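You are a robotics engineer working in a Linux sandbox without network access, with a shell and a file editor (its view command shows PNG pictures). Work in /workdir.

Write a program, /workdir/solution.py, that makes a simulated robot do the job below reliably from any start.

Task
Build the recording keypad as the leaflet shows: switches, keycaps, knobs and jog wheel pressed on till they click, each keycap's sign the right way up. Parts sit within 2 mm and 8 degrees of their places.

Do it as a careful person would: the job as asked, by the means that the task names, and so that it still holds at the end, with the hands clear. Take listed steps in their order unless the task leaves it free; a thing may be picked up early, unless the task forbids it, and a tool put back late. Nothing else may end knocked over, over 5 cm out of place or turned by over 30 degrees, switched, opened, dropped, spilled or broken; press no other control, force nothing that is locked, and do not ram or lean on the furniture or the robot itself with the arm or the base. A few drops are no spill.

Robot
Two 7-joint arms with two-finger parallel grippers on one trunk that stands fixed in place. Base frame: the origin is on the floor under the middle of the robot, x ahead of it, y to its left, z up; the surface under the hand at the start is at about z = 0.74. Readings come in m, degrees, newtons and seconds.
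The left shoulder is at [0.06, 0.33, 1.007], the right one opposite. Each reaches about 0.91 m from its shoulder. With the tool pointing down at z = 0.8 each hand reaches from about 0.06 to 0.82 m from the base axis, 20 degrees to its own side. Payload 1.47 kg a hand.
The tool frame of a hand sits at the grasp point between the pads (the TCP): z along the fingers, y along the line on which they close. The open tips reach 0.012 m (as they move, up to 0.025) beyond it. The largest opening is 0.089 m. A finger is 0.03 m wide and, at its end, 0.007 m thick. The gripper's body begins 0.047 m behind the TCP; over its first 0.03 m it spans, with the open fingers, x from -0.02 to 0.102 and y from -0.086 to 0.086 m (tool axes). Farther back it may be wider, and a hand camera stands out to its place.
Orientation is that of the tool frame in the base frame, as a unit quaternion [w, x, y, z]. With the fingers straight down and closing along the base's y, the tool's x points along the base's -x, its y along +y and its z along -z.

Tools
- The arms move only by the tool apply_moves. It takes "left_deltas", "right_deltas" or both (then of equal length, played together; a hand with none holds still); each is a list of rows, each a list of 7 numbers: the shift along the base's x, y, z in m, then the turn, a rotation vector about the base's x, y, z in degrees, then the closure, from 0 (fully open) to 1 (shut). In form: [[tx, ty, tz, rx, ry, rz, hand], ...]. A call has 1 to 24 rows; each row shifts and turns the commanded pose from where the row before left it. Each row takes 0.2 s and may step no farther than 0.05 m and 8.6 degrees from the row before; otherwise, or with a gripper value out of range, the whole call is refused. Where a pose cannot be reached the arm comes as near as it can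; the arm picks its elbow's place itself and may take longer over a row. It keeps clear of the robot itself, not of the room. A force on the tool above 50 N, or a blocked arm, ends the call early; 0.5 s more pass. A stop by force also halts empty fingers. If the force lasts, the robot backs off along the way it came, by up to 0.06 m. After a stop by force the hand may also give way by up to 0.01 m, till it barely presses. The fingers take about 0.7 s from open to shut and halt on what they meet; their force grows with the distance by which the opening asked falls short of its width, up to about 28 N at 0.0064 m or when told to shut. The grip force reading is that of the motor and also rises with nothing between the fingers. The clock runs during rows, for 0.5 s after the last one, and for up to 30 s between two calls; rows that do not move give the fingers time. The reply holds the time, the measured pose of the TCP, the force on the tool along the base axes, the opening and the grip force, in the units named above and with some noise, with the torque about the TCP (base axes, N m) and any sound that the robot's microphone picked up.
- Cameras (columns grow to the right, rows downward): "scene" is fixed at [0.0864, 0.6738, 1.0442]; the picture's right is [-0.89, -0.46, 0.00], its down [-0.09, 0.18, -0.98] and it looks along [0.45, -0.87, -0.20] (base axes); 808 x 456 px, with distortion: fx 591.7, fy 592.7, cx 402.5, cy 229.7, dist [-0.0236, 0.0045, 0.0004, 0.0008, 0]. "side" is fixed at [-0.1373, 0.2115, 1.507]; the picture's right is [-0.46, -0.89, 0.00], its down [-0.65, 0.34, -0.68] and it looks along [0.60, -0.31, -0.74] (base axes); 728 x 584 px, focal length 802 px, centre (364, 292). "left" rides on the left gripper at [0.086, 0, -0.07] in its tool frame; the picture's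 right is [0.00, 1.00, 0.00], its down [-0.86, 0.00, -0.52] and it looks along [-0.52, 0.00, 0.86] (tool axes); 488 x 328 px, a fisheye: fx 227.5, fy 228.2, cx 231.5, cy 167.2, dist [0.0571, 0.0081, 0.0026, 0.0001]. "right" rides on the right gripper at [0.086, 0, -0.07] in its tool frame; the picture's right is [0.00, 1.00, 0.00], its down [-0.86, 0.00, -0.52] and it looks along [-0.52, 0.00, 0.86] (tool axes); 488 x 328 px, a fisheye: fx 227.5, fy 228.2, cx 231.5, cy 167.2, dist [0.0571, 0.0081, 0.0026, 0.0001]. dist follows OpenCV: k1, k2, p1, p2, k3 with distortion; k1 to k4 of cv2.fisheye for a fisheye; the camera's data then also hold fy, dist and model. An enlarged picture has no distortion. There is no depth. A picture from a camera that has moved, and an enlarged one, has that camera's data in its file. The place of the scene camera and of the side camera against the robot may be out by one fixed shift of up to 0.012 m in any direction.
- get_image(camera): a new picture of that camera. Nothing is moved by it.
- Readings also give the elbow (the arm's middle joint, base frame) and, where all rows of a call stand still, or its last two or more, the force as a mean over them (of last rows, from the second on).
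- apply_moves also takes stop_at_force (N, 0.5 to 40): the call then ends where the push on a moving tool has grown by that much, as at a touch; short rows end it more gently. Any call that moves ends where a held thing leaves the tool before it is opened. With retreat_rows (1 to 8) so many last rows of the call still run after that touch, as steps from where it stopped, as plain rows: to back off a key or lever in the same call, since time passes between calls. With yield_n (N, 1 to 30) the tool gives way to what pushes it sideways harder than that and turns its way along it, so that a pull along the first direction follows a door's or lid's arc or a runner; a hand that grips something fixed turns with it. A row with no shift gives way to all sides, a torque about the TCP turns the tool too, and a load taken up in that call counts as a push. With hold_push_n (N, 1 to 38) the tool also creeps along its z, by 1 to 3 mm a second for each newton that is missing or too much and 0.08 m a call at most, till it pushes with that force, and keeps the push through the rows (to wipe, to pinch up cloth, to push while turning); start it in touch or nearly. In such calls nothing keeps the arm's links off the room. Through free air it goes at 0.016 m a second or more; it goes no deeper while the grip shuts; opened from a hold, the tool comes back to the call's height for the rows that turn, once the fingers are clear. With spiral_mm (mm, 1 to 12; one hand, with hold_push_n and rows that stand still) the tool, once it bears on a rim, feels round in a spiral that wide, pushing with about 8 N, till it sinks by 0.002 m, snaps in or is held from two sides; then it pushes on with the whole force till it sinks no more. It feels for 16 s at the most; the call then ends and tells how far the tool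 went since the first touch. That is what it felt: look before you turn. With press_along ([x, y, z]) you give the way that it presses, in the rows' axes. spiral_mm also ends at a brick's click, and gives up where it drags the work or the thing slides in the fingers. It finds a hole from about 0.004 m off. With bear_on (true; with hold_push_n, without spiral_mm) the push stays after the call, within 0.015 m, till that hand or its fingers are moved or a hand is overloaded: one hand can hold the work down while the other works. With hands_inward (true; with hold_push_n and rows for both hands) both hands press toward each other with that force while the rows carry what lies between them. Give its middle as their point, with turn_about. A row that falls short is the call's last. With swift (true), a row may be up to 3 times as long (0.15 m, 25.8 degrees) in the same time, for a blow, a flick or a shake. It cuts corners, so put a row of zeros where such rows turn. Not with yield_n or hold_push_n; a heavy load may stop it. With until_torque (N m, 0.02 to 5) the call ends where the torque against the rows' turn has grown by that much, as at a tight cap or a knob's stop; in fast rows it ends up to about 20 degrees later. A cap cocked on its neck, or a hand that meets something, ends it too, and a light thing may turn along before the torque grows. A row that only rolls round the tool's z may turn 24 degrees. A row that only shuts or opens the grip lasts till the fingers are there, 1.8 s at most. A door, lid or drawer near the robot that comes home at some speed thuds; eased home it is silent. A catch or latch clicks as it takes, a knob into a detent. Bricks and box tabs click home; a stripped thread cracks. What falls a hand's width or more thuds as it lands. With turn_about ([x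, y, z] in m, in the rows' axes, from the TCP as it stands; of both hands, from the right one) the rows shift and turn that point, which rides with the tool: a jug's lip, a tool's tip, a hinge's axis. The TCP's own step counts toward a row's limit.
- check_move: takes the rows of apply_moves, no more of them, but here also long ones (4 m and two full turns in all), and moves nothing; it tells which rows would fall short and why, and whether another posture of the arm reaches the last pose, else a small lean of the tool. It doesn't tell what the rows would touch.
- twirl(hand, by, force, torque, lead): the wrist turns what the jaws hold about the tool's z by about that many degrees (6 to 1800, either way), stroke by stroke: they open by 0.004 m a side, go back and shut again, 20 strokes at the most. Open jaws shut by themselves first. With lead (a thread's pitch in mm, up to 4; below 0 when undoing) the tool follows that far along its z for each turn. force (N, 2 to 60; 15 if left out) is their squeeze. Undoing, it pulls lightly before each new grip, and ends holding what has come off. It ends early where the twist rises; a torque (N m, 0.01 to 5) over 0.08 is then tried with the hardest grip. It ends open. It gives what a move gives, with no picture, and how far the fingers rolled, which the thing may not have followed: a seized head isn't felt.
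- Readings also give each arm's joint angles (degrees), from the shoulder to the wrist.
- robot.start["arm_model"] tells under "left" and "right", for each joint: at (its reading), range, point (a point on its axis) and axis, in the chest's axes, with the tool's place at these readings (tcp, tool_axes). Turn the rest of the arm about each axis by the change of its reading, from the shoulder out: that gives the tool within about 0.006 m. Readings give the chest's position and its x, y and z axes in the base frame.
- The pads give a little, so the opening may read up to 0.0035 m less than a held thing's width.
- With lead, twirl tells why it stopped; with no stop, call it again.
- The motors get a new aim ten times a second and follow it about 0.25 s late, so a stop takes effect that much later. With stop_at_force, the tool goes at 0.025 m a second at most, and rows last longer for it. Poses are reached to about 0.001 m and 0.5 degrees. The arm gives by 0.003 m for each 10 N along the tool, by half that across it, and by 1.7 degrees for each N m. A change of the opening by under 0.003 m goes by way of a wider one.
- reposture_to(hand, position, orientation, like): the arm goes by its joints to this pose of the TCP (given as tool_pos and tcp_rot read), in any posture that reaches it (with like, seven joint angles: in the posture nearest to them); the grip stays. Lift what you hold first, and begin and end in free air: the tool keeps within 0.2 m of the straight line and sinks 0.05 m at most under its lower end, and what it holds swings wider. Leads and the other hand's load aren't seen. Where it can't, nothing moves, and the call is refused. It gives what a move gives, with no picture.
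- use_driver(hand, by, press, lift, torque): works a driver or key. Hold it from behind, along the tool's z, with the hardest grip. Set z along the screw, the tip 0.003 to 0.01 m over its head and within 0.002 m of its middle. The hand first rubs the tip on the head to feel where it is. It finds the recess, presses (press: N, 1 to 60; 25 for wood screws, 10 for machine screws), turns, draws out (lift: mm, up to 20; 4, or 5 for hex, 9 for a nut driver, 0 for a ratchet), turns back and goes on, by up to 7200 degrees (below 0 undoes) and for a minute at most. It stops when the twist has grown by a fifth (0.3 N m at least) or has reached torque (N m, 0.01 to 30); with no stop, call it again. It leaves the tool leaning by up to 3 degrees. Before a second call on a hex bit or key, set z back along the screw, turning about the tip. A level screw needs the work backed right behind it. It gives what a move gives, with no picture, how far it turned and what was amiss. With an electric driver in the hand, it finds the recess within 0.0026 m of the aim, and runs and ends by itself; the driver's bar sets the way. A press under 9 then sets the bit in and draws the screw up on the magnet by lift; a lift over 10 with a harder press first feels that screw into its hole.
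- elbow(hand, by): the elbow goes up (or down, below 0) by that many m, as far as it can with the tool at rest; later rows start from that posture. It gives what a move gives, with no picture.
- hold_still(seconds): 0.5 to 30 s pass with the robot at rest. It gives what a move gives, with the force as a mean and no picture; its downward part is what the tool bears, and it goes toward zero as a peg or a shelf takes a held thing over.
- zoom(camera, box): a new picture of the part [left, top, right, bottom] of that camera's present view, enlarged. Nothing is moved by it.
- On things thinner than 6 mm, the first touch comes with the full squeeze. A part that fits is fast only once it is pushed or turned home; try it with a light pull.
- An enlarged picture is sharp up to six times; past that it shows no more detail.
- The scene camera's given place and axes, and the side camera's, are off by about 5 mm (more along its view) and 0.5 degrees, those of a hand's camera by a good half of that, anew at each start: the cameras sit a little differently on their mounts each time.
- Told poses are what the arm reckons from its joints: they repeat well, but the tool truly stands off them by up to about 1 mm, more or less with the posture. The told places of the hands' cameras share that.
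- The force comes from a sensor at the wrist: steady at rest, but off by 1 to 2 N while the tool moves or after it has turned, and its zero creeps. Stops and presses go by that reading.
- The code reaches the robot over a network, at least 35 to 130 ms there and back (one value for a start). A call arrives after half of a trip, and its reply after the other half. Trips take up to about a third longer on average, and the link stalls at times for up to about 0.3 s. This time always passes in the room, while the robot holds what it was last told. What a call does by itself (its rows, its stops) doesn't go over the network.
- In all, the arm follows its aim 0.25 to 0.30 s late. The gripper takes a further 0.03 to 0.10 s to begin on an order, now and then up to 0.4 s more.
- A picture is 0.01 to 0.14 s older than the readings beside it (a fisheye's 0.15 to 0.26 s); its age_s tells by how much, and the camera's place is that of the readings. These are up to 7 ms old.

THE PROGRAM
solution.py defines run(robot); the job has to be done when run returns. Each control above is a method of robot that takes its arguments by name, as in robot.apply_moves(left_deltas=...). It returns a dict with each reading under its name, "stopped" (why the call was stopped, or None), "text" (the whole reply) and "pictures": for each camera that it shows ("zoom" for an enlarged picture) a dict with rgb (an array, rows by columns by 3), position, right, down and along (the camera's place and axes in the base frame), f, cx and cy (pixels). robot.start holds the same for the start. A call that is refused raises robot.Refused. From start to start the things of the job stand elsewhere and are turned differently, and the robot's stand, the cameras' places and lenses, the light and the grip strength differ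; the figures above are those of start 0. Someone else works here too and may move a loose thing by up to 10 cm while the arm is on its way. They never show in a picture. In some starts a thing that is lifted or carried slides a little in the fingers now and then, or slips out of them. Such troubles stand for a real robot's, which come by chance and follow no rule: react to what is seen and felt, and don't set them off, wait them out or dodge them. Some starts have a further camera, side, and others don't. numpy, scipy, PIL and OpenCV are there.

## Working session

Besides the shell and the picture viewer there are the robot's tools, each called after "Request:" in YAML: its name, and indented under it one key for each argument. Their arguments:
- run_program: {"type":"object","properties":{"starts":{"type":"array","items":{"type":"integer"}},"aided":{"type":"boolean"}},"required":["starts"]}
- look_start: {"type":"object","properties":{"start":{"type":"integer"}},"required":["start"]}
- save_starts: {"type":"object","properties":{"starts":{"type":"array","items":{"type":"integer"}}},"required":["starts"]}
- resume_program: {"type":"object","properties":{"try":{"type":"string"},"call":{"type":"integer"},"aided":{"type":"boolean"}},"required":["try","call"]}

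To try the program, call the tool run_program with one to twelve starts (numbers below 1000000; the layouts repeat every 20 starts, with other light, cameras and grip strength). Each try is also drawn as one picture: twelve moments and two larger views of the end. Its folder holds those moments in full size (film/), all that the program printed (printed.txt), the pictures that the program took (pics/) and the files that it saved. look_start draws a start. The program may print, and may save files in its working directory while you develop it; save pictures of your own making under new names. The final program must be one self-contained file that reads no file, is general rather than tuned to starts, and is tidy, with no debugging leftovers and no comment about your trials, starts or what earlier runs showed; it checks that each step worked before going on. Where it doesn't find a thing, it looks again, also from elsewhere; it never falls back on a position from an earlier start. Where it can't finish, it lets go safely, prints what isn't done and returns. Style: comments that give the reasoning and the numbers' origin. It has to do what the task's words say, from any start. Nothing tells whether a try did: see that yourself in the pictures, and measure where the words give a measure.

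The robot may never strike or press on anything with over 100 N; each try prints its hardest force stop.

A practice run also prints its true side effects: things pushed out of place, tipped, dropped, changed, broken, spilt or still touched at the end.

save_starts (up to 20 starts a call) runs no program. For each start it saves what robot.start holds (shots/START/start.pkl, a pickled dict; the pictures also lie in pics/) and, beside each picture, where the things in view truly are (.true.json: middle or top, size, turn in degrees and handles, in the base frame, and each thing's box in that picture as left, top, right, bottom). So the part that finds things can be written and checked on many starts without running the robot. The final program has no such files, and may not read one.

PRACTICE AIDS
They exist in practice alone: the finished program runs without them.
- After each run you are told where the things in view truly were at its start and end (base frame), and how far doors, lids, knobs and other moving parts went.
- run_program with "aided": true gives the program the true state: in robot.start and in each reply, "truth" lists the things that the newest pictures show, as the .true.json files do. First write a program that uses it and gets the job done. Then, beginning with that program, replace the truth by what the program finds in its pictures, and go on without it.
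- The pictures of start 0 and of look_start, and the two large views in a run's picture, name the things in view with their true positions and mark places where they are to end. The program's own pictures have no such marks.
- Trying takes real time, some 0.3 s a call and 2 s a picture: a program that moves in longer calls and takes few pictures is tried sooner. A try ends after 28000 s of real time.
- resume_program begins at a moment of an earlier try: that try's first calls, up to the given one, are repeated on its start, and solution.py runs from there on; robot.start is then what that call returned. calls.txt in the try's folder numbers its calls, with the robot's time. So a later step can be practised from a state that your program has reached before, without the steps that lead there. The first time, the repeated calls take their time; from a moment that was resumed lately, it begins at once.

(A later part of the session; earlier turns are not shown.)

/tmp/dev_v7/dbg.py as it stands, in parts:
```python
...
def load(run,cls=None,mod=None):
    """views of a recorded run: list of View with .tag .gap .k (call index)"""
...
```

Request:
run_program:
  starts: [210,211,212,213,214,216,218,219,220,221,222,223]

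```text
start 210: the program ran to its end; ended at 617 s after 436 calls; force stops 0; side effects: none; picture: runs/020_start210/film.png
truly, at the start (base frame, m): keypad case middle [0.443, 0.08, 0.757], turned 2.0 degrees; key switch middle [0.53, 0.382, 0.749], turned -142.0 degrees; key switch middle [0.421, 0.301, 0.754], turned -106.0 degrees; key switch middle [0.332, 0.325, 0.749], turned -56.0 degrees; key switch middle [0.382, 0.181, 0.749], turned 118.0 degrees; key switch middle [0.478, 0.316, 0.754], turned -106.0 degrees; key switch middle [0.469, 0.287, 0.754], turned -106.0 degrees; key switch middle [0.461, 0.258, 0.754], turned -106.0 degrees; key switch middle [0.453, 0.229, 0.754], turned -106.0 degrees; blue keycap middle [0.432, -0.088, 0.745], turned -173.0 degrees; black keycap middle [0.398, -0.177, 0.745], turned -86.0 degrees; green keycap middle [0.52, -0.142, 0.745], turned -162.0 degrees; red keycap middle [0.443, -0.154, 0.745], turned 160.0 degrees; orange keycap middle [0.343, -0.161, 0.745], turned -177.0 degrees; purple keycap middle [0.298, -0.142, 0.745], turned 106.0 degrees; yellow keycap middle [0.573, 0.0, 0.745], turned 65.0 degrees
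truly, at the end (base frame, m): keypad case middle [0.443, 0.08, 0.757], turned 2.0 degrees; key switch middle [0.421, 0.079, 0.763], turned -178.0 degrees; key switch middle [0.446, 0.079, 0.763], turned -178.0 degrees; key switch middle [0.396, 0.078, 0.763], turned -88.0 degrees; key switch middle [0.371, 0.077, 0.763], turned -179.0 degrees; key switch middle [0.373, 0.032, 0.763], turned -179.0 degrees; key switch middle [0.398, 0.033, 0.763], turned -179.0 degrees; key switch middle [0.448, 0.034, 0.763], turned -178.0 degrees; key switch middle [0.423, 0.034, 0.763], turned -178.0 degrees; blue keycap middle [0.373, 0.032, 0.775], turned 2.0 degrees; black keycap middle [0.398, 0.033, 0.775], turned 2.0 degrees; green keycap middle [0.423, 0.034, 0.775], turned 2.0 degrees; red keycap middle [0.448, 0.034, 0.775], turned 2.0 degrees; orange keycap middle [0.371, 0.077, 0.775], turned 1.0 degrees; purple keycap middle [0.396, 0.078, 0.775], turned 2.0 degrees; yellow keycap middle [0.421, 0.079, 0.775], turned 2.0 degrees
All parts clicked and were seen home.

start 211: the program ran to its end; ended at 821 s after 551 calls; force stops 0; side effects: none; picture: runs/020_start211/film.png
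truly, at the start (base frame, m): keypad case middle [0.374, -0.038, 0.757], turned -66.0 degrees; key switch middle [0.363, 0.255, 0.749], turned 69.0 degrees; key switch middle [0.387, 0.175, 0.754], turned -90.0 degrees; key switch middle [0.311, 0.113, 0.749], turned 117.0 degrees; key switch middle [0.387, 0.115, 0.754], turned -90.0 degrees; key switch middle [0.555, 0.125, 0.749], turned 79.0 degrees; key switch middle [0.592, 0.114, 0.749], turned -107.0 degrees; key switch middle [0.437, 0.145, 0.754], turned -90.0 degrees; key switch middle [0.518, 0.122, 0.749], turned 42.0 degrees; blue keycap middle [0.518, -0.133, 0.745], turned -123.0 degrees; black keycap middle [0.456, -0.284, 0.745], turned 42.0 degrees; green keycap middle [0.573, -0.226, 0.745], turned 149.0 degrees; red keycap middle [0.335, -0.2, 0.745], turned -109.0 degrees; orange keycap middle [0.555, -0.374, 0.745], turned -153.0 degrees; purple keycap middle [0.37, -0.247, 0.745], turned -60.0 degrees; yellow keycap middle [0.569, -0.085, 0.745], turned 105.0 degrees
truly, at the end (base frame, m): keypad case middle [0.373, -0.039, 0.757], turned -65.0 degrees; key switch middle [0.322, -0.038, 0.763], turned 25.0 degrees; key switch middle [0.333, -0.06, 0.763], turned -155.0 degrees; key switch middle [0.342, 0.026, 0.763], turned 114.0 degrees; key switch middle [0.363, -0.019, 0.763], turned -156.0 degrees; key switch middle [0.302, 0.008, 0.763], turned 25.0 degrees; key switch middle [0.312, -0.015, 0.763], turned -156.0 degrees; key switch middle [0.374, -0.042, 0.763], turned -155.0 degrees; key switch middle [0.353, 0.004, 0.763], turned 24.0 degrees; blue keycap middle [0.302, 0.008, 0.775], turned -66.0 degrees; black keycap middle [0.312, -0.015, 0.775], turned -65.0 degrees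; green keycap middle [0.322, -0.038, 0.775], turned -65.0 degrees; red keycap middle [0.333, -0.06, 0.775], turned -66.0 degrees; orange keycap middle [0.342, 0.026, 0.775], turned -66.0 degrees; purple keycap middle [0.353, 0.004, 0.775], turned -66.0 degrees; yellow keycap middle [0.363, -0.019, 0.775], turned -65.0 degrees
gold knob: the hand met something on its way down
teal knob: the fingers did not close on the teal knob
All parts clicked and were seen home.

start 212: the program ran to its end; ended at 716 s after 484 calls; force stops 0; side effects: none; picture: runs/020_start212/film.png
truly, at the start (base frame, m): keypad case middle [0.425, -0.073, 0.757], turned -174.0 degrees; key switch middle [0.35, 0.184, 0.749], turned -148.0 degrees; key switch middle [0.425, 0.249, 0.749], turned -76.0 degrees; key switch middle [0.341, 0.041, 0.749], turned -20.0 degrees; key switch middle [0.486, 0.043, 0.749], turned -55.0 degrees; key switch middle [0.487, 0.205, 0.754], turned -90.0 degrees; key switch middle [0.487, 0.175, 0.754], turned -90.0 degrees; key switch middle [0.487, 0.145, 0.754], turned -90.0 degrees; key switch middle [0.603, -0.022, 0.749], turned 76.0 degrees; blue keycap middle [0.597, -0.105, 0.745], turned 75.0 degrees; black keycap middle [0.452, -0.292, 0.745], turned -19.0 degrees; green keycap middle [0.628, -0.23, 0.745], turned -51.0 degrees; red keycap middle [0.41, -0.248, 0.745], turned -174.0 degrees; orange keycap middle [0.529, -0.269, 0.745], turned -149.0 degrees; purple keycap middle [0.376, -0.199, 0.745], turned 40.0 degrees; yellow keycap middle [0.668, -0.101, 0.745], turned 45.0 degrees
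truly, at the end (base frame, m): keypad case middle [0.425, -0.073, 0.757], turned -174.0 degrees; key switch middle [0.472, -0.067, 0.763], turned -175.0 degrees; key switch middle [0.418, -0.027, 0.763], turned -174.0 degrees; key switch middle [0.422, -0.072, 0.763], turned 5.0 degrees; key switch middle [0.497, -0.065, 0.763], turned 5.0 degrees; key switch middle [0.443, -0.025, 0.763], turned -84.0 degrees; key switch middle [0.493, -0.02, 0.763], turned -174.0 degrees; key switch middle [0.468, -0.023, 0.763], turned -84.0 degrees; key switch middle [0.447, -0.07, 0.763], turned 96.0 degrees; blue keycap middle [0.493, -0.02, 0.775], turned -174.0 degrees; black keycap middle [0.468, -0.023, 0.775], turned -175.0 degrees; green keycap middle [0.443, -0.025, 0.775], turned -175.0 degrees; red keycap middle [0.418, -0.027, 0.775], turned -175.0 degrees; orange keycap middle [0.497, -0.065, 0.775], turned -174.0 degrees; purple keycap middle [0.472, -0.067, 0.775], turned -174.0 degrees; yellow keycap middle [0.447, -0.07, 0.775], turned -174.0 degrees
purple keycap: the fingers did not close on the purple keycap
All parts clicked and were seen home.

start 213: the program ran to its end; ended at 624 s after 435 calls; force stops 0; side effects: none; picture: runs/020_start213/film.png
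truly, at the start (base frame, m): keypad case middle [0.553, 0.124, 0.757], turned 175.0 degrees; key switch middle [0.371, 0.415, 0.749], turned 132.0 degrees; key switch middle [0.456, 0.382, 0.754], turned -91.0 degrees; key switch middle [0.408, 0.375, 0.749], turned -93.0 degrees; key switch middle [0.379, 0.246, 0.749], turned -6.0 degrees; key switch middle [0.507, 0.411, 0.754], turned -91.0 degrees; key switch middle [0.506, 0.381, 0.754], turned -91.0 degrees; key switch middle [0.402, 0.295, 0.749], turned -154.0 degrees; key switch middle [0.506, 0.321, 0.754], turned -91.0 degrees; blue keycap middle [0.419, 0.024, 0.745], turned -104.0 degrees; black keycap middle [0.433, -0.173, 0.745], turned 113.0 degrees; green keycap middle [0.6, -0.057, 0.745], turned 131.0 degrees; red keycap middle [0.386, 0.143, 0.745], turned 114.0 degrees; orange keycap middle [0.416, -0.118, 0.745], turned -69.0 degrees; purple keycap middle [0.359, 0.067, 0.745], turned -132.0 degrees; yellow keycap middle [0.539, -0.042, 0.745], turned -117.0 degrees
truly, at the end (base frame, m): keypad case middle [0.553, 0.124, 0.757], turned 175.0 degrees; key switch middle [0.55, 0.125, 0.763], turned 86.0 degrees; key switch middle [0.604, 0.166, 0.763], turned -94.0 degrees; key switch middle [0.579, 0.168, 0.763], turned -94.0 degrees; key switch middle [0.625, 0.119, 0.763], turned -5.0 degrees; key switch middle [0.554, 0.17, 0.763], turned 175.0 degrees; key switch middle [0.628, 0.164, 0.763], turned 176.0 degrees; key switch middle [0.575, 0.123, 0.763], turned 175.0 degrees; key switch middle [0.6, 0.121, 0.763], turned -94.0 degrees; blue keycap middle [0.628, 0.164, 0.775], turned 176.0 degrees; black keycap middle [0.604, 0.166, 0.775], turned 175.0 degrees; green keycap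 middle [0.579, 0.168, 0.775], turned 176.0 degrees; red keycap middle [0.554, 0.17, 0.775], turned 175.0 degrees; orange keycap middle [0.625, 0.119, 0.775], turned 175.0 degrees; purple keycap middle [0.6, 0.121, 0.775], turned 175.0 degrees; yellow keycap middle [0.575, 0.123, 0.775], turned 176.0 degrees
All parts clicked and were seen home.

start 214: the program ran to its end; ended at 757 s after 498 calls; force stops 0; side effects: none; picture: runs/020_start214/film.png
truly, at the start (base frame, m): keypad case middle [0.494, -0.023, 0.757], turned -6.0 degrees; key switch middle [0.42, 0.211, 0.749], turned 60.0 degrees; key switch middle [0.435, 0.259, 0.749], turned -171.0 degrees; key switch middle [0.425, 0.123, 0.749], turned 178.0 degrees; key switch middle [0.403, 0.164, 0.749], turned -81.0 degrees; key switch middle [0.561, 0.191, 0.754], turned -99.0 degrees; key switch middle [0.616, 0.168, 0.749], turned 133.0 degrees; key switch middle [0.552, 0.132, 0.754], turned -99.0 degrees; key switch middle [0.547, 0.102, 0.754], turned -99.0 degrees; blue keycap middle [0.638, -0.108, 0.745], turned -60.0 degrees; black keycap middle [0.544, -0.295, 0.745], turned -52.0 degrees; green keycap middle [0.656, -0.198, 0.745], turned 112.0 degrees; red keycap middle [0.455, -0.18, 0.745], turned -113.0 degrees; orange keycap middle [0.468, -0.264, 0.745], turned -112.0 degrees; purple keycap middle [0.383, -0.182, 0.745], turned -79.0 degrees; yellow keycap middle [0.577, -0.167, 0.745], turned -89.0 degrees
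truly, at the end (base frame, m): keypad case middle [0.494, -0.022, 0.757], turned -6.0 degrees; key switch middle [0.472, -0.021, 0.763], turned 84.0 degrees; key switch middle [0.492, -0.068, 0.763], turned -96.0 degrees; key switch middle [0.422, -0.016, 0.763], turned 175.0 degrees; key switch middle [0.447, -0.018, 0.763], turned -96.0 degrees; key switch middle [0.497, -0.024, 0.763], turned -96.0 degrees; key switch middle [0.418, -0.061, 0.763], turned 174.0 degrees; key switch middle [0.443, -0.063, 0.763], turned 175.0 degrees; key switch middle [0.467, -0.066, 0.763], turned -96.0 degrees; blue keycap middle [0.418, -0.061, 0.775], turned -6.0 degrees; black keycap middle [0.443, -0.063, 0.775], turned -6.0 degrees; green keycap middle [0.467, -0.066, 0.775], turned -6.0 degrees; red keycap middle [0.492, -0.068, 0.775], turned -6.0 degrees; orange keycap middle [0.422, -0.016, 0.775], turned -6.0 degrees; purple keycap middle [0.447, -0.018, 0.775], turned -6.0 degrees; yellow keycap middle [0.472, -0.021, 0.775], turned -6.0 degrees
switch: the part has slipped out of the fingers
All parts clicked and were seen home.

start 216: the program ran to its end; ended at 903 s after 581 calls; force stops 0; side effects: none; picture: runs/020_start216/film.png
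truly, at the start (base frame, m): keypad case middle [0.568, 0.111, 0.757], turned 5.0 degrees; key switch middle [0.459, 0.389, 0.749], turned -33.0 degrees; key switch middle [0.472, 0.297, 0.749], turned 32.0 degrees; key switch middle [0.403, 0.201, 0.749], turned -64.0 degrees; key switch middle [0.429, 0.268, 0.749], turned 88.0 degrees; key switch middle [0.501, 0.335, 0.749], turned -67.0 degrees; key switch middle [0.571, 0.39, 0.749], turned 10.0 degrees; key switch middle [0.636, 0.27, 0.754], turned -73.0 degrees; key switch middle [0.644, 0.241, 0.754], turned -73.0 degrees; blue keycap middle [0.5, -0.075, 0.745], turned -65.0 degrees; black keycap middle [0.423, -0.175, 0.745], turned -77.0 degrees; green keycap middle [0.741, -0.016, 0.745], turned -96.0 degrees; red keycap middle [0.401, 0.08, 0.745], turned -84.0 degrees; orange keycap middle [0.604, -0.128, 0.745], turned 119.0 degrees; purple keycap middle [0.549, -0.118, 0.745], turned -162.0 degrees; yellow keycap middle [0.722, -0.055, 0.745], turned 149.0 degrees
truly, at the end (base frame, m): keypad case middle [0.568, 0.111, 0.757], turned 5.0 degrees; key switch middle [0.5, 0.059, 0.763], turned -85.0 degrees; key switch middle [0.521, 0.106, 0.763], turned 5.0 degrees; key switch middle [0.496, 0.104, 0.763], turned 5.0 degrees; key switch middle [0.571, 0.11, 0.763], turned 95.0 degrees; key switch middle [0.546, 0.108, 0.763], turned -85.0 degrees; key switch middle [0.525, 0.061, 0.763], turned 5.0 degrees; key switch middle [0.575, 0.065, 0.763], turned -85.0 degrees; key switch middle [0.55, 0.063, 0.763], turned -175.0 degrees; blue keycap middle [0.5, 0.059, 0.775], turned 6.0 degrees; black keycap middle [0.525, 0.061, 0.775], turned 4.0 degrees; green keycap middle [0.55, 0.063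, 0.775], turned 5.0 degrees; red keycap middle [0.575, 0.065, 0.775], turned 5.0 degrees; orange keycap middle [0.496, 0.104, 0.775], turned 5.0 degrees; purple keycap middle [0.521, 0.106, 0.775], turned 5.0 degrees; yellow keycap middle [0.546, 0.108, 0.775], turned 5.0 degrees
green keycap: the part has slipped out of the fingers
jog wheel: the part has slipped out of the fingers
jog wheel: the part has slipped out of the fingers
All parts clicked and were seen home.

start 218: the program ran to its end; ended at 669 s after 453 calls; force stops 0; side effects: none; picture: runs/020_start218/film.png
truly, at the start (base frame, m): keypad case middle [0.408, 0.001, 0.757], turned 90.0 degrees; key switch middle [0.486, 0.2, 0.749], turned -87.0 degrees; key switch middle [0.359, 0.288, 0.749], turned 90.0 degrees; key switch middle [0.248, 0.082, 0.749], turned 6.0 degrees; key switch middle [0.387, 0.165, 0.754], turned -90.0 degrees; key switch middle [0.528, 0.248, 0.749], turned 36.0 degrees; key switch middle [0.437, 0.225, 0.754], turned -90.0 degrees; key switch middle [0.437, 0.195, 0.754], turned -90.0 degrees; key switch middle [0.547, 0.058, 0.749], turned -162.0 degrees; blue keycap middle [0.447, -0.183, 0.745], turned 89.0 degrees; black keycap middle [0.3, -0.213, 0.745], turned 93.0 degrees; green keycap middle [0.586, -0.093, 0.745], turned -111.0 degrees; red keycap middle [0.276, -0.169, 0.745], turned -74.0 degrees; orange keycap middle [0.458, -0.31, 0.745], turned -163.0 degrees; purple keycap middle [0.363, -0.138, 0.745], turned 102.0 degrees; yellow keycap middle [0.622, -0.053, 0.745], turned 157.0 degrees
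truly, at the end (base frame, m): keypad case middle [0.408, 0.0, 0.757], turned 90.0 degrees; key switch middle [0.408, -0.047, 0.763], turned -180.0 degrees; key switch middle [0.454, -0.022, 0.763], turned 89.0 degrees; key switch middle [0.409, -0.022, 0.763], turned -90.0 degrees; key switch middle [0.454, 0.003, 0.763], turned 180.0 degrees; key switch middle [0.409, 0.003, 0.763], turned 0.0 degrees; key switch middle [0.453, -0.047, 0.763], turned -90.0 degrees; key switch middle [0.453, -0.072, 0.763], turned -90.0 degrees; key switch middle [0.408, -0.072, 0.763], turned 180.0 degrees; blue keycap middle [0.453, -0.072, 0.775], turned 89.0 degrees; black keycap middle [0.453, -0.047, 0.775], turned 89.0 degrees; green keycap middle [0.454, -0.022, 0.775], turned 89.0 degrees; red keycap middle [0.454, 0.003, 0.775], turned 90.0 degrees; orange keycap middle [0.408, -0.072, 0.775], turned 90.0 degrees; purple keycap middle [0.408, -0.047, 0.775], turned 90.0 degrees; yellow keycap middle [0.409, -0.022, 0.775], turned 90.0 degrees
All parts clicked and were seen home.

start 219: the program ran to its end; ended at 643 s after 428 calls; force stops 0; side effects: none; picture: runs/020_start219/film.png
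truly, at the start (base frame, m): keypad case middle [0.443, -0.019, 0.757], turned -170.0 degrees; key switch middle [0.26, 0.297, 0.749], turned -61.0 degrees; key switch middle [0.305, 0.31, 0.749], turned 115.0 degrees; key switch middle [0.343, 0.293, 0.749], turned -121.0 degrees; key switch middle [0.386, 0.139, 0.754], turned -74.0 degrees; key switch middle [0.409, 0.24, 0.754], turned -74.0 degrees; key switch middle [0.385, 0.302, 0.749], turned -98.0 degrees; key switch middle [0.426, 0.182, 0.754], turned -74.0 degrees; key switch middle [0.434, 0.153, 0.754], turned -74.0 degrees; blue keycap middle [0.362, -0.201, 0.745], turned 3.0 degrees; black keycap middle [0.27, -0.236, 0.745], turned 137.0 degrees; green keycap middle [0.454, -0.21, 0.745], turned 48.0 degrees; red keycap middle [0.286, -0.07, 0.745], turned 58.0 degrees; orange keycap middle [0.452, -0.305, 0.745], turned -50.0 degrees; purple keycap middle [0.26, -0.155, 0.745], turned 7.0 degrees; yellow keycap middle [0.586, -0.086, 0.745], turned -107.0 degrees
truly, at the end (base frame, m): keypad case middle [0.443, -0.019, 0.757], turned -170.0 degrees; key switch middle [0.464, -0.014, 0.763], turned -80.0 degrees; key switch middle [0.44, -0.019, 0.763], turned 100.0 degrees; key switch middle [0.505, 0.039, 0.763], turned -170.0 degrees; key switch middle [0.514, -0.005, 0.763], turned 10.0 degrees; key switch middle [0.489, -0.01, 0.763], turned -80.0 degrees; key switch middle [0.432, 0.025, 0.763], turned -169.0 degrees; key switch middle [0.481, 0.034, 0.763], turned -170.0 degrees; key switch middle [0.456, 0.03, 0.763], turned -79.0 degrees; blue keycap middle [0.505, 0.039, 0.775], turned -169.0 degrees; black keycap middle [0.481, 0.034, 0.775], turned -169.0 degrees; green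 keycap middle [0.456, 0.03, 0.775], turned -169.0 degrees; red keycap middle [0.432, 0.025, 0.775], turned -170.0 degrees; orange keycap middle [0.514, -0.005, 0.775], turned -169.0 degrees; purple keycap middle [0.489, -0.01, 0.775], turned -170.0 degrees; yellow keycap middle [0.464, -0.014, 0.775], turned -169.0 degrees
All parts clicked and were seen home.

start 220: the program ran to its end; ended at 955 s after 598 calls; force stops 0; side effects: none; picture: runs/020_start220/film.png
truly, at the start (base frame, m): keypad case middle [0.326, -0.034, 0.757], turned -179.0 degrees; key switch middle [0.261, 0.135, 0.749], turned 103.0 degrees; key switch middle [0.303, 0.083, 0.749], turned -5.0 degrees; key switch middle [0.369, 0.069, 0.749], turned -148.0 degrees; key switch middle [0.387, 0.115, 0.754], turned -90.0 degrees; key switch middle [0.544, 0.171, 0.749], turned 171.0 degrees; key switch middle [0.437, 0.175, 0.754], turned -90.0 degrees; key switch middle [0.437, 0.145, 0.754], turned -90.0 degrees; key switch middle [0.534, 0.023, 0.749], turned -116.0 degrees; blue keycap middle [0.503, -0.183, 0.745], turned -66.0 degrees; black keycap middle [0.465, -0.396, 0.745], turned 80.0 degrees; green keycap middle [0.545, -0.304, 0.745], turned -117.0 degrees; red keycap middle [0.464, -0.09, 0.745], turned 11.0 degrees; orange keycap middle [0.431, -0.324, 0.745], turned 29.0 degrees; purple keycap middle [0.337, -0.149, 0.745], turned -179.0 degrees; yellow keycap middle [0.494, -0.231, 0.745], turned -94.0 degrees
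truly, at the end (base frame, m): keypad case middle [0.326, -0.034, 0.757], turned -179.0 degrees; key switch middle [0.373, -0.032, 0.763], turned 91.0 degrees; key switch middle [0.348, -0.032, 0.763], turned 1.0 degrees; key switch middle [0.398, -0.031, 0.763], turned -89.0 degrees; key switch middle [0.397, 0.014, 0.763], turned -89.0 degrees; key switch middle [0.347, 0.013, 0.763], turned 91.0 degrees; key switch middle [0.372, 0.013, 0.763], turned -89.0 degrees; key switch middle [0.323, -0.033, 0.763], turned -179.0 degrees; key switch middle [0.322, 0.012, 0.763], turned -179.0 degrees; blue keycap middle [0.397, 0.014, 0.775], turned -179.0 degrees; black keycap middle [0.372, 0.013, 0.775], turned -179.0 degrees; green keycap middle [0.347, 0.013, 0.775], turned -179.0 degrees; red keycap middle [0.322, 0.012, 0.775], turned -179.0 degrees; orange keycap middle [0.398, -0.031, 0.775], turned -179.0 degrees; purple keycap middle [0.373, -0.032, 0.775], turned -179.0 degrees; yellow keycap middle [0.348, -0.032, 0.775], turned -179.0 degrees
switch: the fingers did not close on the switch
black keycap: the part has slipped out of the fingers
gold knob: the hand met something on its way down
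gold knob: the hand met something on its way down
All parts clicked and were seen home.

start 221: the program ran to its end; ended at 659 s after 434 calls; force stops 0; side effects: none; picture: runs/020_start221/film.png
truly, at the start (base frame, m): keypad case middle [0.515, 0.077, 0.757], turned 173.0 degrees; key switch middle [0.638, 0.327, 0.749], turned -140.0 degrees; key switch middle [0.407, 0.299, 0.749], turned -158.0 degrees; key switch middle [0.534, 0.291, 0.754], turned -88.0 degrees; key switch middle [0.417, 0.24, 0.749], turned 97.0 degrees; key switch middle [0.673, 0.315, 0.749], turned 97.0 degrees; key switch middle [0.583, 0.323, 0.754], turned -88.0 degrees; key switch middle [0.584, 0.293, 0.754], turned -88.0 degrees; key switch middle [0.717, 0.194, 0.749], turned 50.0 degrees; blue keycap middle [0.594, -0.125, 0.745], turned -101.0 degrees; black keycap middle [0.508, -0.155, 0.745], turned -66.0 degrees; green keycap middle [0.61, -0.053, 0.745], turned -120.0 degrees; red keycap middle [0.536, -0.092, 0.745], turned -114.0 degrees; orange keycap middle [0.564, -0.192, 0.745], turned -165.0 degrees; purple keycap middle [0.497, -0.05, 0.745], turned 39.0 degrees; yellow keycap middle [0.66, 0.115, 0.745], turned -165.0 degrees
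truly, at the end (base frame, m): keypad case middle [0.516, 0.077, 0.757], turned 173.0 degrees; key switch middle [0.568, 0.117, 0.763], turned 174.0 degrees; key switch middle [0.537, 0.075, 0.763], turned 173.0 degrees; key switch middle [0.562, 0.073, 0.763], turned -98.0 degrees; key switch middle [0.587, 0.07, 0.763], turned 84.0 degrees; key switch middle [0.592, 0.114, 0.763], turned 83.0 degrees; key switch middle [0.518, 0.123, 0.763], turned -97.0 degrees; key switch middle [0.543, 0.12, 0.763], turned 174.0 degrees; key switch middle [0.513, 0.078, 0.763], turned -7.0 degrees; blue keycap middle [0.592, 0.114, 0.775], turned 173.0 degrees; black keycap middle [0.568, 0.117, 0.775], turned 173.0 degrees; green keycap middle [0.543, 0.12, 0.775], turned 173.0 degrees; red keycap middle [0.518, 0.123, 0.775], turned 173.0 degrees; orange keycap middle [0.587, 0.07, 0.775], turned 173.0 degrees; purple keycap middle [0.562, 0.073, 0.775], turned 173.0 degrees; yellow keycap middle [0.537, 0.075, 0.775], turned 173.0 degrees
All parts clicked and were seen home.

start 222: the program ran to its end; ended at 781 s after 530 calls; force stops 0; side effects: none; picture: runs/020_start222/film.png
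truly, at the start (base frame, m): keypad case middle [0.441, 0.071, 0.757], turned -3.0 degrees; key switch middle [0.404, 0.319, 0.749], turned -69.0 degrees; key switch middle [0.477, 0.359, 0.749], turned -149.0 degrees; key switch middle [0.487, 0.245, 0.754], turned -90.0 degrees; key switch middle [0.595, 0.227, 0.749], turned -102.0 degrees; key switch middle [0.572, 0.311, 0.749], turned -144.0 degrees; key switch middle [0.701, 0.232, 0.749], turned 65.0 degrees; key switch middle [0.537, 0.245, 0.754], turned -90.0 degrees; key switch middle [0.537, 0.215, 0.754], turned -90.0 degrees; blue keycap middle [0.625, -0.054, 0.745], turned -118.0 degrees; black keycap middle [0.503, -0.251, 0.745], turned 162.0 degrees; green keycap middle [0.616, -0.12, 0.745], turned -7.0 degrees; red keycap middle [0.5, -0.142, 0.745], turned 18.0 degrees; orange keycap middle [0.556, -0.147, 0.745], turned 60.0 degrees; purple keycap middle [0.585, -0.071, 0.745], turned -67.0 degrees; yellow keycap middle [0.63, 0.09, 0.745], turned 122.0 degrees
truly, at the end (base frame, m): keypad case middle [0.441, 0.071, 0.757], turned -3.0 degrees; key switch middle [0.369, 0.074, 0.763], turned -93.0 degrees; key switch middle [0.367, 0.029, 0.763], turned 87.0 degrees; key switch middle [0.394, 0.072, 0.763], turned -93.0 degrees; key switch middle [0.419, 0.071, 0.763], turned -93.0 degrees; key switch middle [0.392, 0.027, 0.763], turned 177.0 degrees; key switch middle [0.444, 0.07, 0.763], turned 87.0 degrees; key switch middle [0.441, 0.025, 0.763], turned -92.0 degrees; key switch middle [0.417, 0.026, 0.763], turned -93.0 degrees; blue keycap middle [0.367, 0.029, 0.775], turned -3.0 degrees; black keycap middle [0.392, 0.027, 0.775], turned -3.0 degrees; green keycap middle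 [0.417, 0.026, 0.775], turned -4.0 degrees; red keycap middle [0.441, 0.025, 0.775], turned -3.0 degrees; orange keycap middle [0.369, 0.074, 0.775], turned -3.0 degrees; purple keycap middle [0.394, 0.072, 0.775], turned -3.0 degrees; yellow keycap middle [0.419, 0.071, 0.775], turned -3.0 degrees
switch: the part has slipped out of the fingers
All parts clicked and were seen home.

start 223: the program ran to its end; ended at 665 s after 467 calls; force stops 0; side effects: none; picture: runs/020_start223/film.png
truly, at the start (base frame, m): keypad case middle [0.578, 0.062, 0.757], turned -98.0 degrees; key switch middle [0.373, 0.274, 0.749], turned -50.0 degrees; key switch middle [0.338, 0.265, 0.749], turned 97.0 degrees; key switch middle [0.32, 0.12, 0.749], turned 168.0 degrees; key switch middle [0.437, 0.215, 0.754], turned -90.0 degrees; key switch middle [0.487, 0.305, 0.754], turned -90.0 degrees; key switch middle [0.487, 0.275, 0.754], turned -90.0 degrees; key switch middle [0.487, 0.245, 0.754], turned -90.0 degrees; key switch middle [0.487, 0.215, 0.754], turned -90.0 degrees; blue keycap middle [0.484, -0.127, 0.745], turned -109.0 degrees; black keycap middle [0.437, -0.212, 0.745], turned 168.0 degrees; green keycap middle [0.64, -0.163, 0.745], turned -42.0 degrees; red keycap middle [0.378, -0.067, 0.745], turned 108.0 degrees; orange keycap middle [0.466, -0.248, 0.745], turned -172.0 degrees; purple keycap middle [0.421, -0.162, 0.745], turned 39.0 degrees; yellow keycap middle [0.594, -0.145, 0.745], turned -179.0 degrees
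truly, at the end (base frame, m): keypad case middle [0.577, 0.062, 0.757], turned -98.0 degrees; key switch middle [0.542, 0.14, 0.763], turned -8.0 degrees; key switch middle [0.576, 0.06, 0.763], turned 172.0 degrees; key switch middle [0.579, 0.084, 0.763], turned 172.0 degrees; key switch middle [0.583, 0.109, 0.763], turned -98.0 degrees; key switch middle [0.531, 0.066, 0.763], turned -98.0 degrees; key switch middle [0.535, 0.09, 0.763], turned -99.0 degrees; key switch middle [0.538, 0.115, 0.763], turned -98.0 degrees; key switch middle [0.586, 0.134, 0.763], turned -98.0 degrees; blue keycap middle [0.542, 0.14, 0.775], turned -98.0 degrees; black keycap middle [0.538, 0.115, 0.775], turned -97.0 degrees; green keycap middle [0.535, 0.09, 0.775], turned -98.0 degrees; red keycap middle [0.531, 0.066, 0.775], turned -99.0 degrees; orange keycap middle [0.586, 0.134, 0.775], turned -97.0 degrees; purple keycap middle [0.583, 0.109, 0.775], turned -98.0 degrees; yellow keycap middle [0.579, 0.084, 0.775], turned -98.0 degrees
red keycap: the part has slipped out of the fingers
All parts clicked and were seen home.
```

View /workdir/runs/020_start216/film.png

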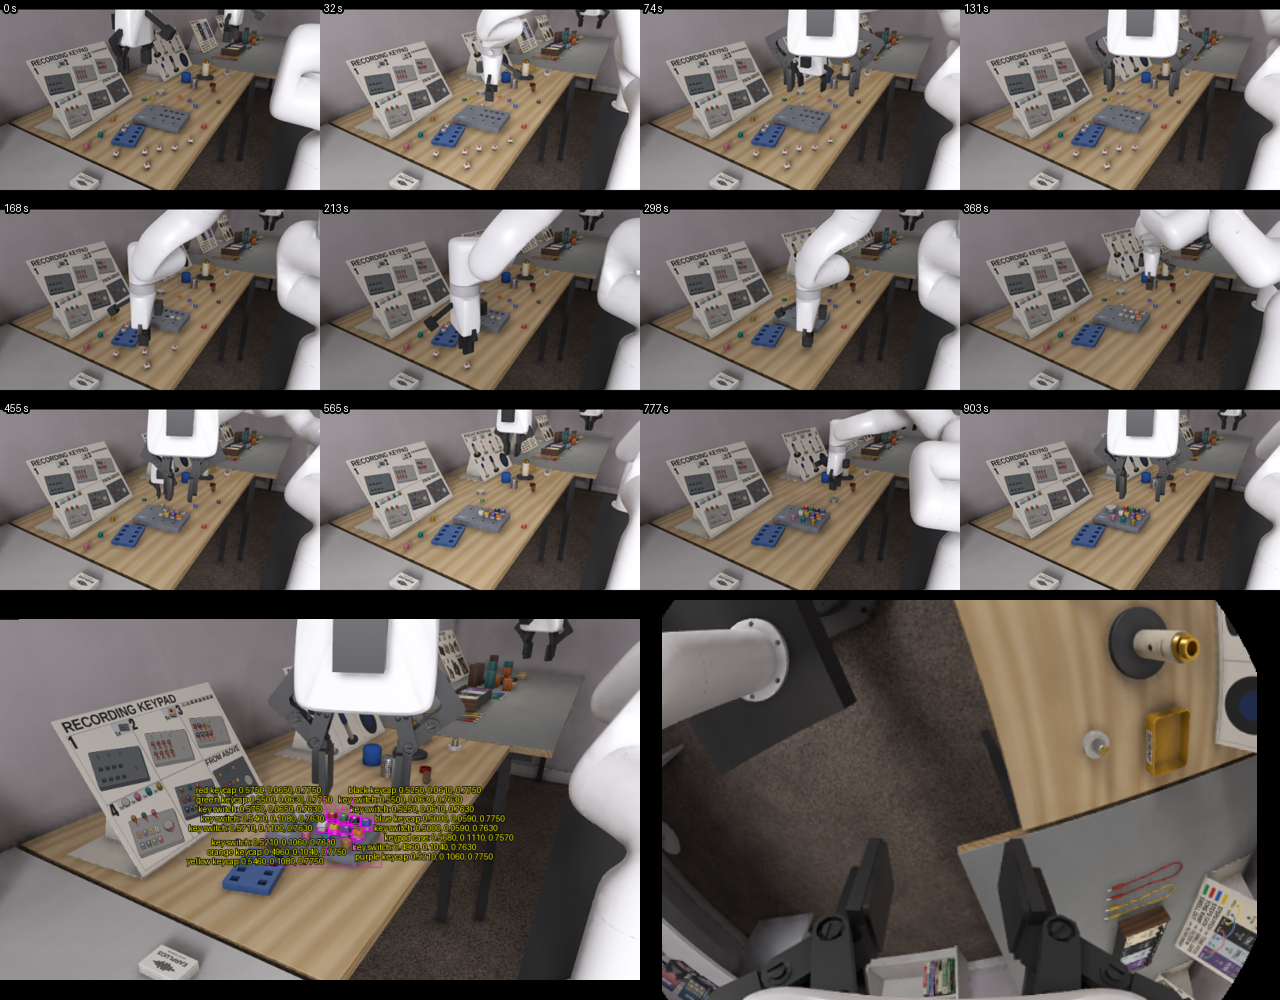

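```bash
cd /workdir; ls runs/020_start216 runs/020_start216/film; ls runs/020_start216/pics | tail -8; cat /tmp/pm.py; tail -8 runs/020_start216/calls.txt | cut -c1-200
```

```text
runs/020_start216:
calls.txt
film
film.png
pics
printed.txt
solution.py

runs/020_start216/film:
00_0s.png
01_32s.png
02_74s.png
03_131s.png
04_168s.png
05_213s.png
06_298s.png
07_368s.png
08_455s.png
09_565s.png
10_777s.png
11_903s.png
609_zoom.json
609_zoom.png
614_zoom.json
614_zoom.png
615_zoom.json
615_zoom.png
626_zoom.json
626_zoom.png
"""pm.py RUN n n ... : montage of pics"""
import sys,json,cv2,numpy as np
run=sys.argv[1]; ims=[]
for n in sys.argv[2:]:
    im=cv2.imread(f'/workdir/runs/{run}/pics/{int(n):03d}_zoom.png'); d=json.load(open(f'/workdir/runs/{run}/pics/{int(n):03d}_zoom.json'))
    s=330/max(im.shape[:2]); im=cv2.resize(im,None,fx=s,fy=s,interpolation=cv2.INTER_AREA)
    t=np.zeros((330,330,3),np.uint8); t[:im.shape[0],:im.shape[1]]=im[:330,:330]
    cv2.putText(t,f"{n} {[round(v*1000) for v in d['position']]}",(3,14),0,0.45,(0,255,255),1); ims.append(t)
while len(ims)%5: ims.append(np.zeros((330,330,3),np.uint8))
cv2.imwrite('/workdir/view/v.png',np.vstack([np.hstack(ims[i:i+5]) for i in range(0,len(ims),5)]))
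574 892.4 s apply_moves
575 893.2 s apply_moves
576 894.7 s apply_moves
577 896.0 s apply_moves
578 896.1 s zoom
579 897.6 s apply_moves
580 899.5 s apply_moves
581 902.5 s reposture_to
```

```bash
cd /workdir; cat > dev/endview.py <<'EOF'
"""endview.py RUN:x,y,yaw ... : the last close pictures of a try, rectified onto the case (practice only)"""
import sys,json,glob,cv2,numpy as np
tiles=[]
for a in sys.argv[1:]:
    run,c=a.split(':'); x,y,yaw=map(float,c.split(','))
    fs=sorted(glob.glob(f'/workdir/runs/{run}/pics/*_zoom.json'),key=lambda f:int(f.split('/')[-1].split('_')[0]))
    S=2.0; u,v=np.meshgrid(np.arange(-105,105,1/S),np.arange(76,-76,-1/S)); t=np.radians(yaw)
    P=np.stack([x+u*np.cos(t)-v*np.sin(t),y+u*np.sin(t)+v*np.cos(t),np.full_like(u,779)],-1)/1e3
    out=np.zeros((*u.shape,3),np.uint8); done=np.zeros(u.shape,bool)
    for f in fs[::-1][:1]:
        d=json.load(open(f)); im=cv2.imread(f[:-4]+'png'); q=P-np.array(d['position'])
        z=q@np.array(d['along']); px=d['cx']+d['f']*(q@np.array(d['right']))/z; py=d['cy']+d['f']*(q@np.array(d['down']))/z
        ok=(px>=0)&(py>=0)&(px<im.shape[1]-1)&(py<im.shape[0]-1)&~done
        r=cv2.remap(im,px.astype(np.float32),py.astype(np.float32),cv2.INTER_AREA); out[ok]=r[ok]; done|=ok
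    cv2.putText(out,run,(3,14),0,0.5,(0,255,255),1); tiles.append(out)
while len(tiles)%3: tiles.append(np.zeros_like(tiles[0]))
cv2.imwrite('/workdir/view/v.png',np.vstack([np.hstack(tiles[i:i+3]) for i in range(0,len(tiles),3)]))
EOF
timeout 100 python3 dev/endview.py 020_start210:443,80,2 020_start211:373,-39,-65 020_start212:425,-73,-174 020_start213:553,124,175 020_start214:494,-22,-6 020_start216:568,111,5 020_start218:408,0,90 020_start219:443,-19,-170 020_start220:326,-34,-179 020_start221:516,77,173 020_start222:441,71,-3 020_start223:577,62,-98
python3 - <<'EOF'
import cv2,glob,numpy as np
t=[]
for r in sorted(glob.glob('/workdir/runs/020_*')):
    f=sorted(glob.glob(r+'/film/*.png'))[-1]; im=cv2.imread(f); print(f,im.shape)
EOF
```

```text
/workdir/runs/020_start210/film/11_617s.png (400, 640, 3)
/workdir/runs/020_start211/film/11_821s.png (400, 640, 3)
/workdir/runs/020_start212/film/11_716s.png (400, 640, 3)
/workdir/runs/020_start213/film/11_624s.png (400, 640, 3)
/workdir/runs/020_start214/film/11_757s.png (400, 640, 3)
/workdir/runs/020_start216/film/11_903s.png (400, 640, 3)
/workdir/runs/020_start218/film/11_669s.png (400, 640, 3)
/workdir/runs/020_start219/film/11_643s.png (400, 640, 3)
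/workdir/runs/020_start220/film/11_955s.png (400, 640, 3)
/workdir/runs/020_start221/film/11_659s.png (400, 640, 3)
/workdir/runs/020_start222/film/11_781s.png (400, 640, 3)
/workdir/runs/020_start223/film/11_665s.png (400, 640, 3)
```

View /workdir/view/v.png

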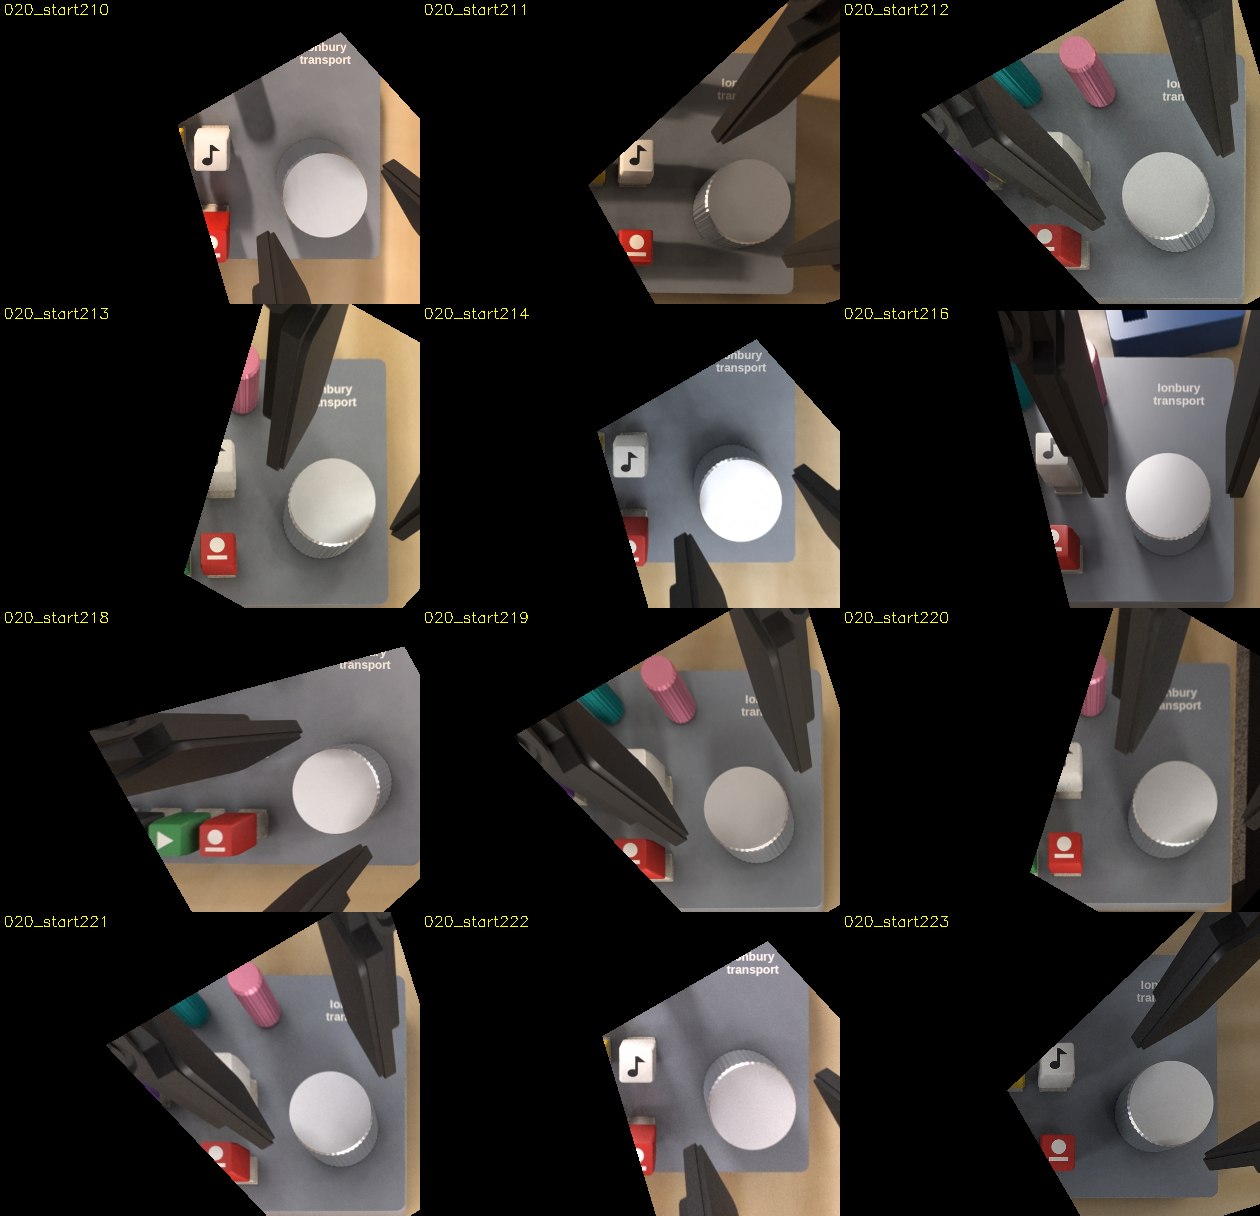

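```bash
cd /workdir; cat > dev/endview.py <<'EOF'
"""endview.py RUN:x,y,yaw ... : late close pictures of a try, rectified onto the case (practice only)"""
import sys,json,glob,cv2,numpy as np
tiles=[]
for a in sys.argv[1:]:
    run,c=a.split(':'); x,y,yaw=map(float,c.split(','))
    fs=sorted(glob.glob(f'/workdir/runs/{run}/pics/*_zoom.json'),key=lambda f:int(f.split('/')[-1].split('_')[0]))
    S=2.0; u,v=np.meshgrid(np.arange(-105,105,1/S),np.arange(76,-76,-1/S)); t=np.radians(yaw)
    P=np.stack([x+u*np.cos(t)-v*np.sin(t),y+u*np.sin(t)+v*np.cos(t),np.full_like(u,779)],-1)/1e3
    out=np.zeros((*u.shape,3),np.uint8); done=np.zeros(u.shape,bool); used=[]
    for f in fs[::-1][:70]:
        d=json.load(open(f)); q=P-np.array(d['position'])
        if np.hypot(d['position'][0]-x/1e3,d['position'][1]-y/1e3)>0.22: continue
        im=cv2.imread(f[:-4]+'png')
        z=q@np.array(d['along']); px=d['cx']+d['f']*(q@np.array(d['right']))/z; py=d['cy']+d['f']*(q@np.array(d['down']))/z
        ok=(px>=0)&(py>=0)&(px<im.shape[1]-1)&(py<im.shape[0]-1)&(z>0)
        # leave out what the fingers may hide: the lower middle of the hand camera's field
        if ok.mean()<0.2 or d['position'][2]>1.0: continue
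        r=cv2.remap(im,px.astype(np.float32),py.astype(np.float32),cv2.INTER_AREA)
        g=cv2.GaussianBlur(r,(0,0),2).max(2); dark=cv2.dilate(cv2.morphologyEx((g<0.55*np.median(g[ok])).astype(np.uint8),cv2.MORPH_OPEN,np.ones((13,13))),np.ones((9,9)))>0
        ok&=~done&~dark
        if ok.mean()>0.01: used.append(f.split('/')[-1].split('_')[0]); out[ok]=r[ok]; done|=ok
        if len(used)>3: break
    cv2.putText(out,run[4:]+' '+' '.join(used),(3,14),0,0.5,(0,255,255),1); tiles.append(out)
while len(tiles)%3: tiles.append(np.zeros_like(tiles[0]))
cv2.imwrite('/workdir/view/v.png',np.vstack([np.hstack(tiles[i:i+3]) for i in range(0,len(tiles),3)]))
EOF
timeout 200 python3 dev/endview.py 020_start210:443,80,2 020_start211:373,-39,-65 020_start212:425,-73,-174 020_start213:553,124,175 020_start214:494,-22,-6 020_start216:568,111,5 020_start218:408,0,90 020_start219:443,-19,-170 020_start220:326,-34,-179 020_start221:516,77,173 020_start222:441,71,-3 020_start223:577,62,-98
```

```text
(no output)
```

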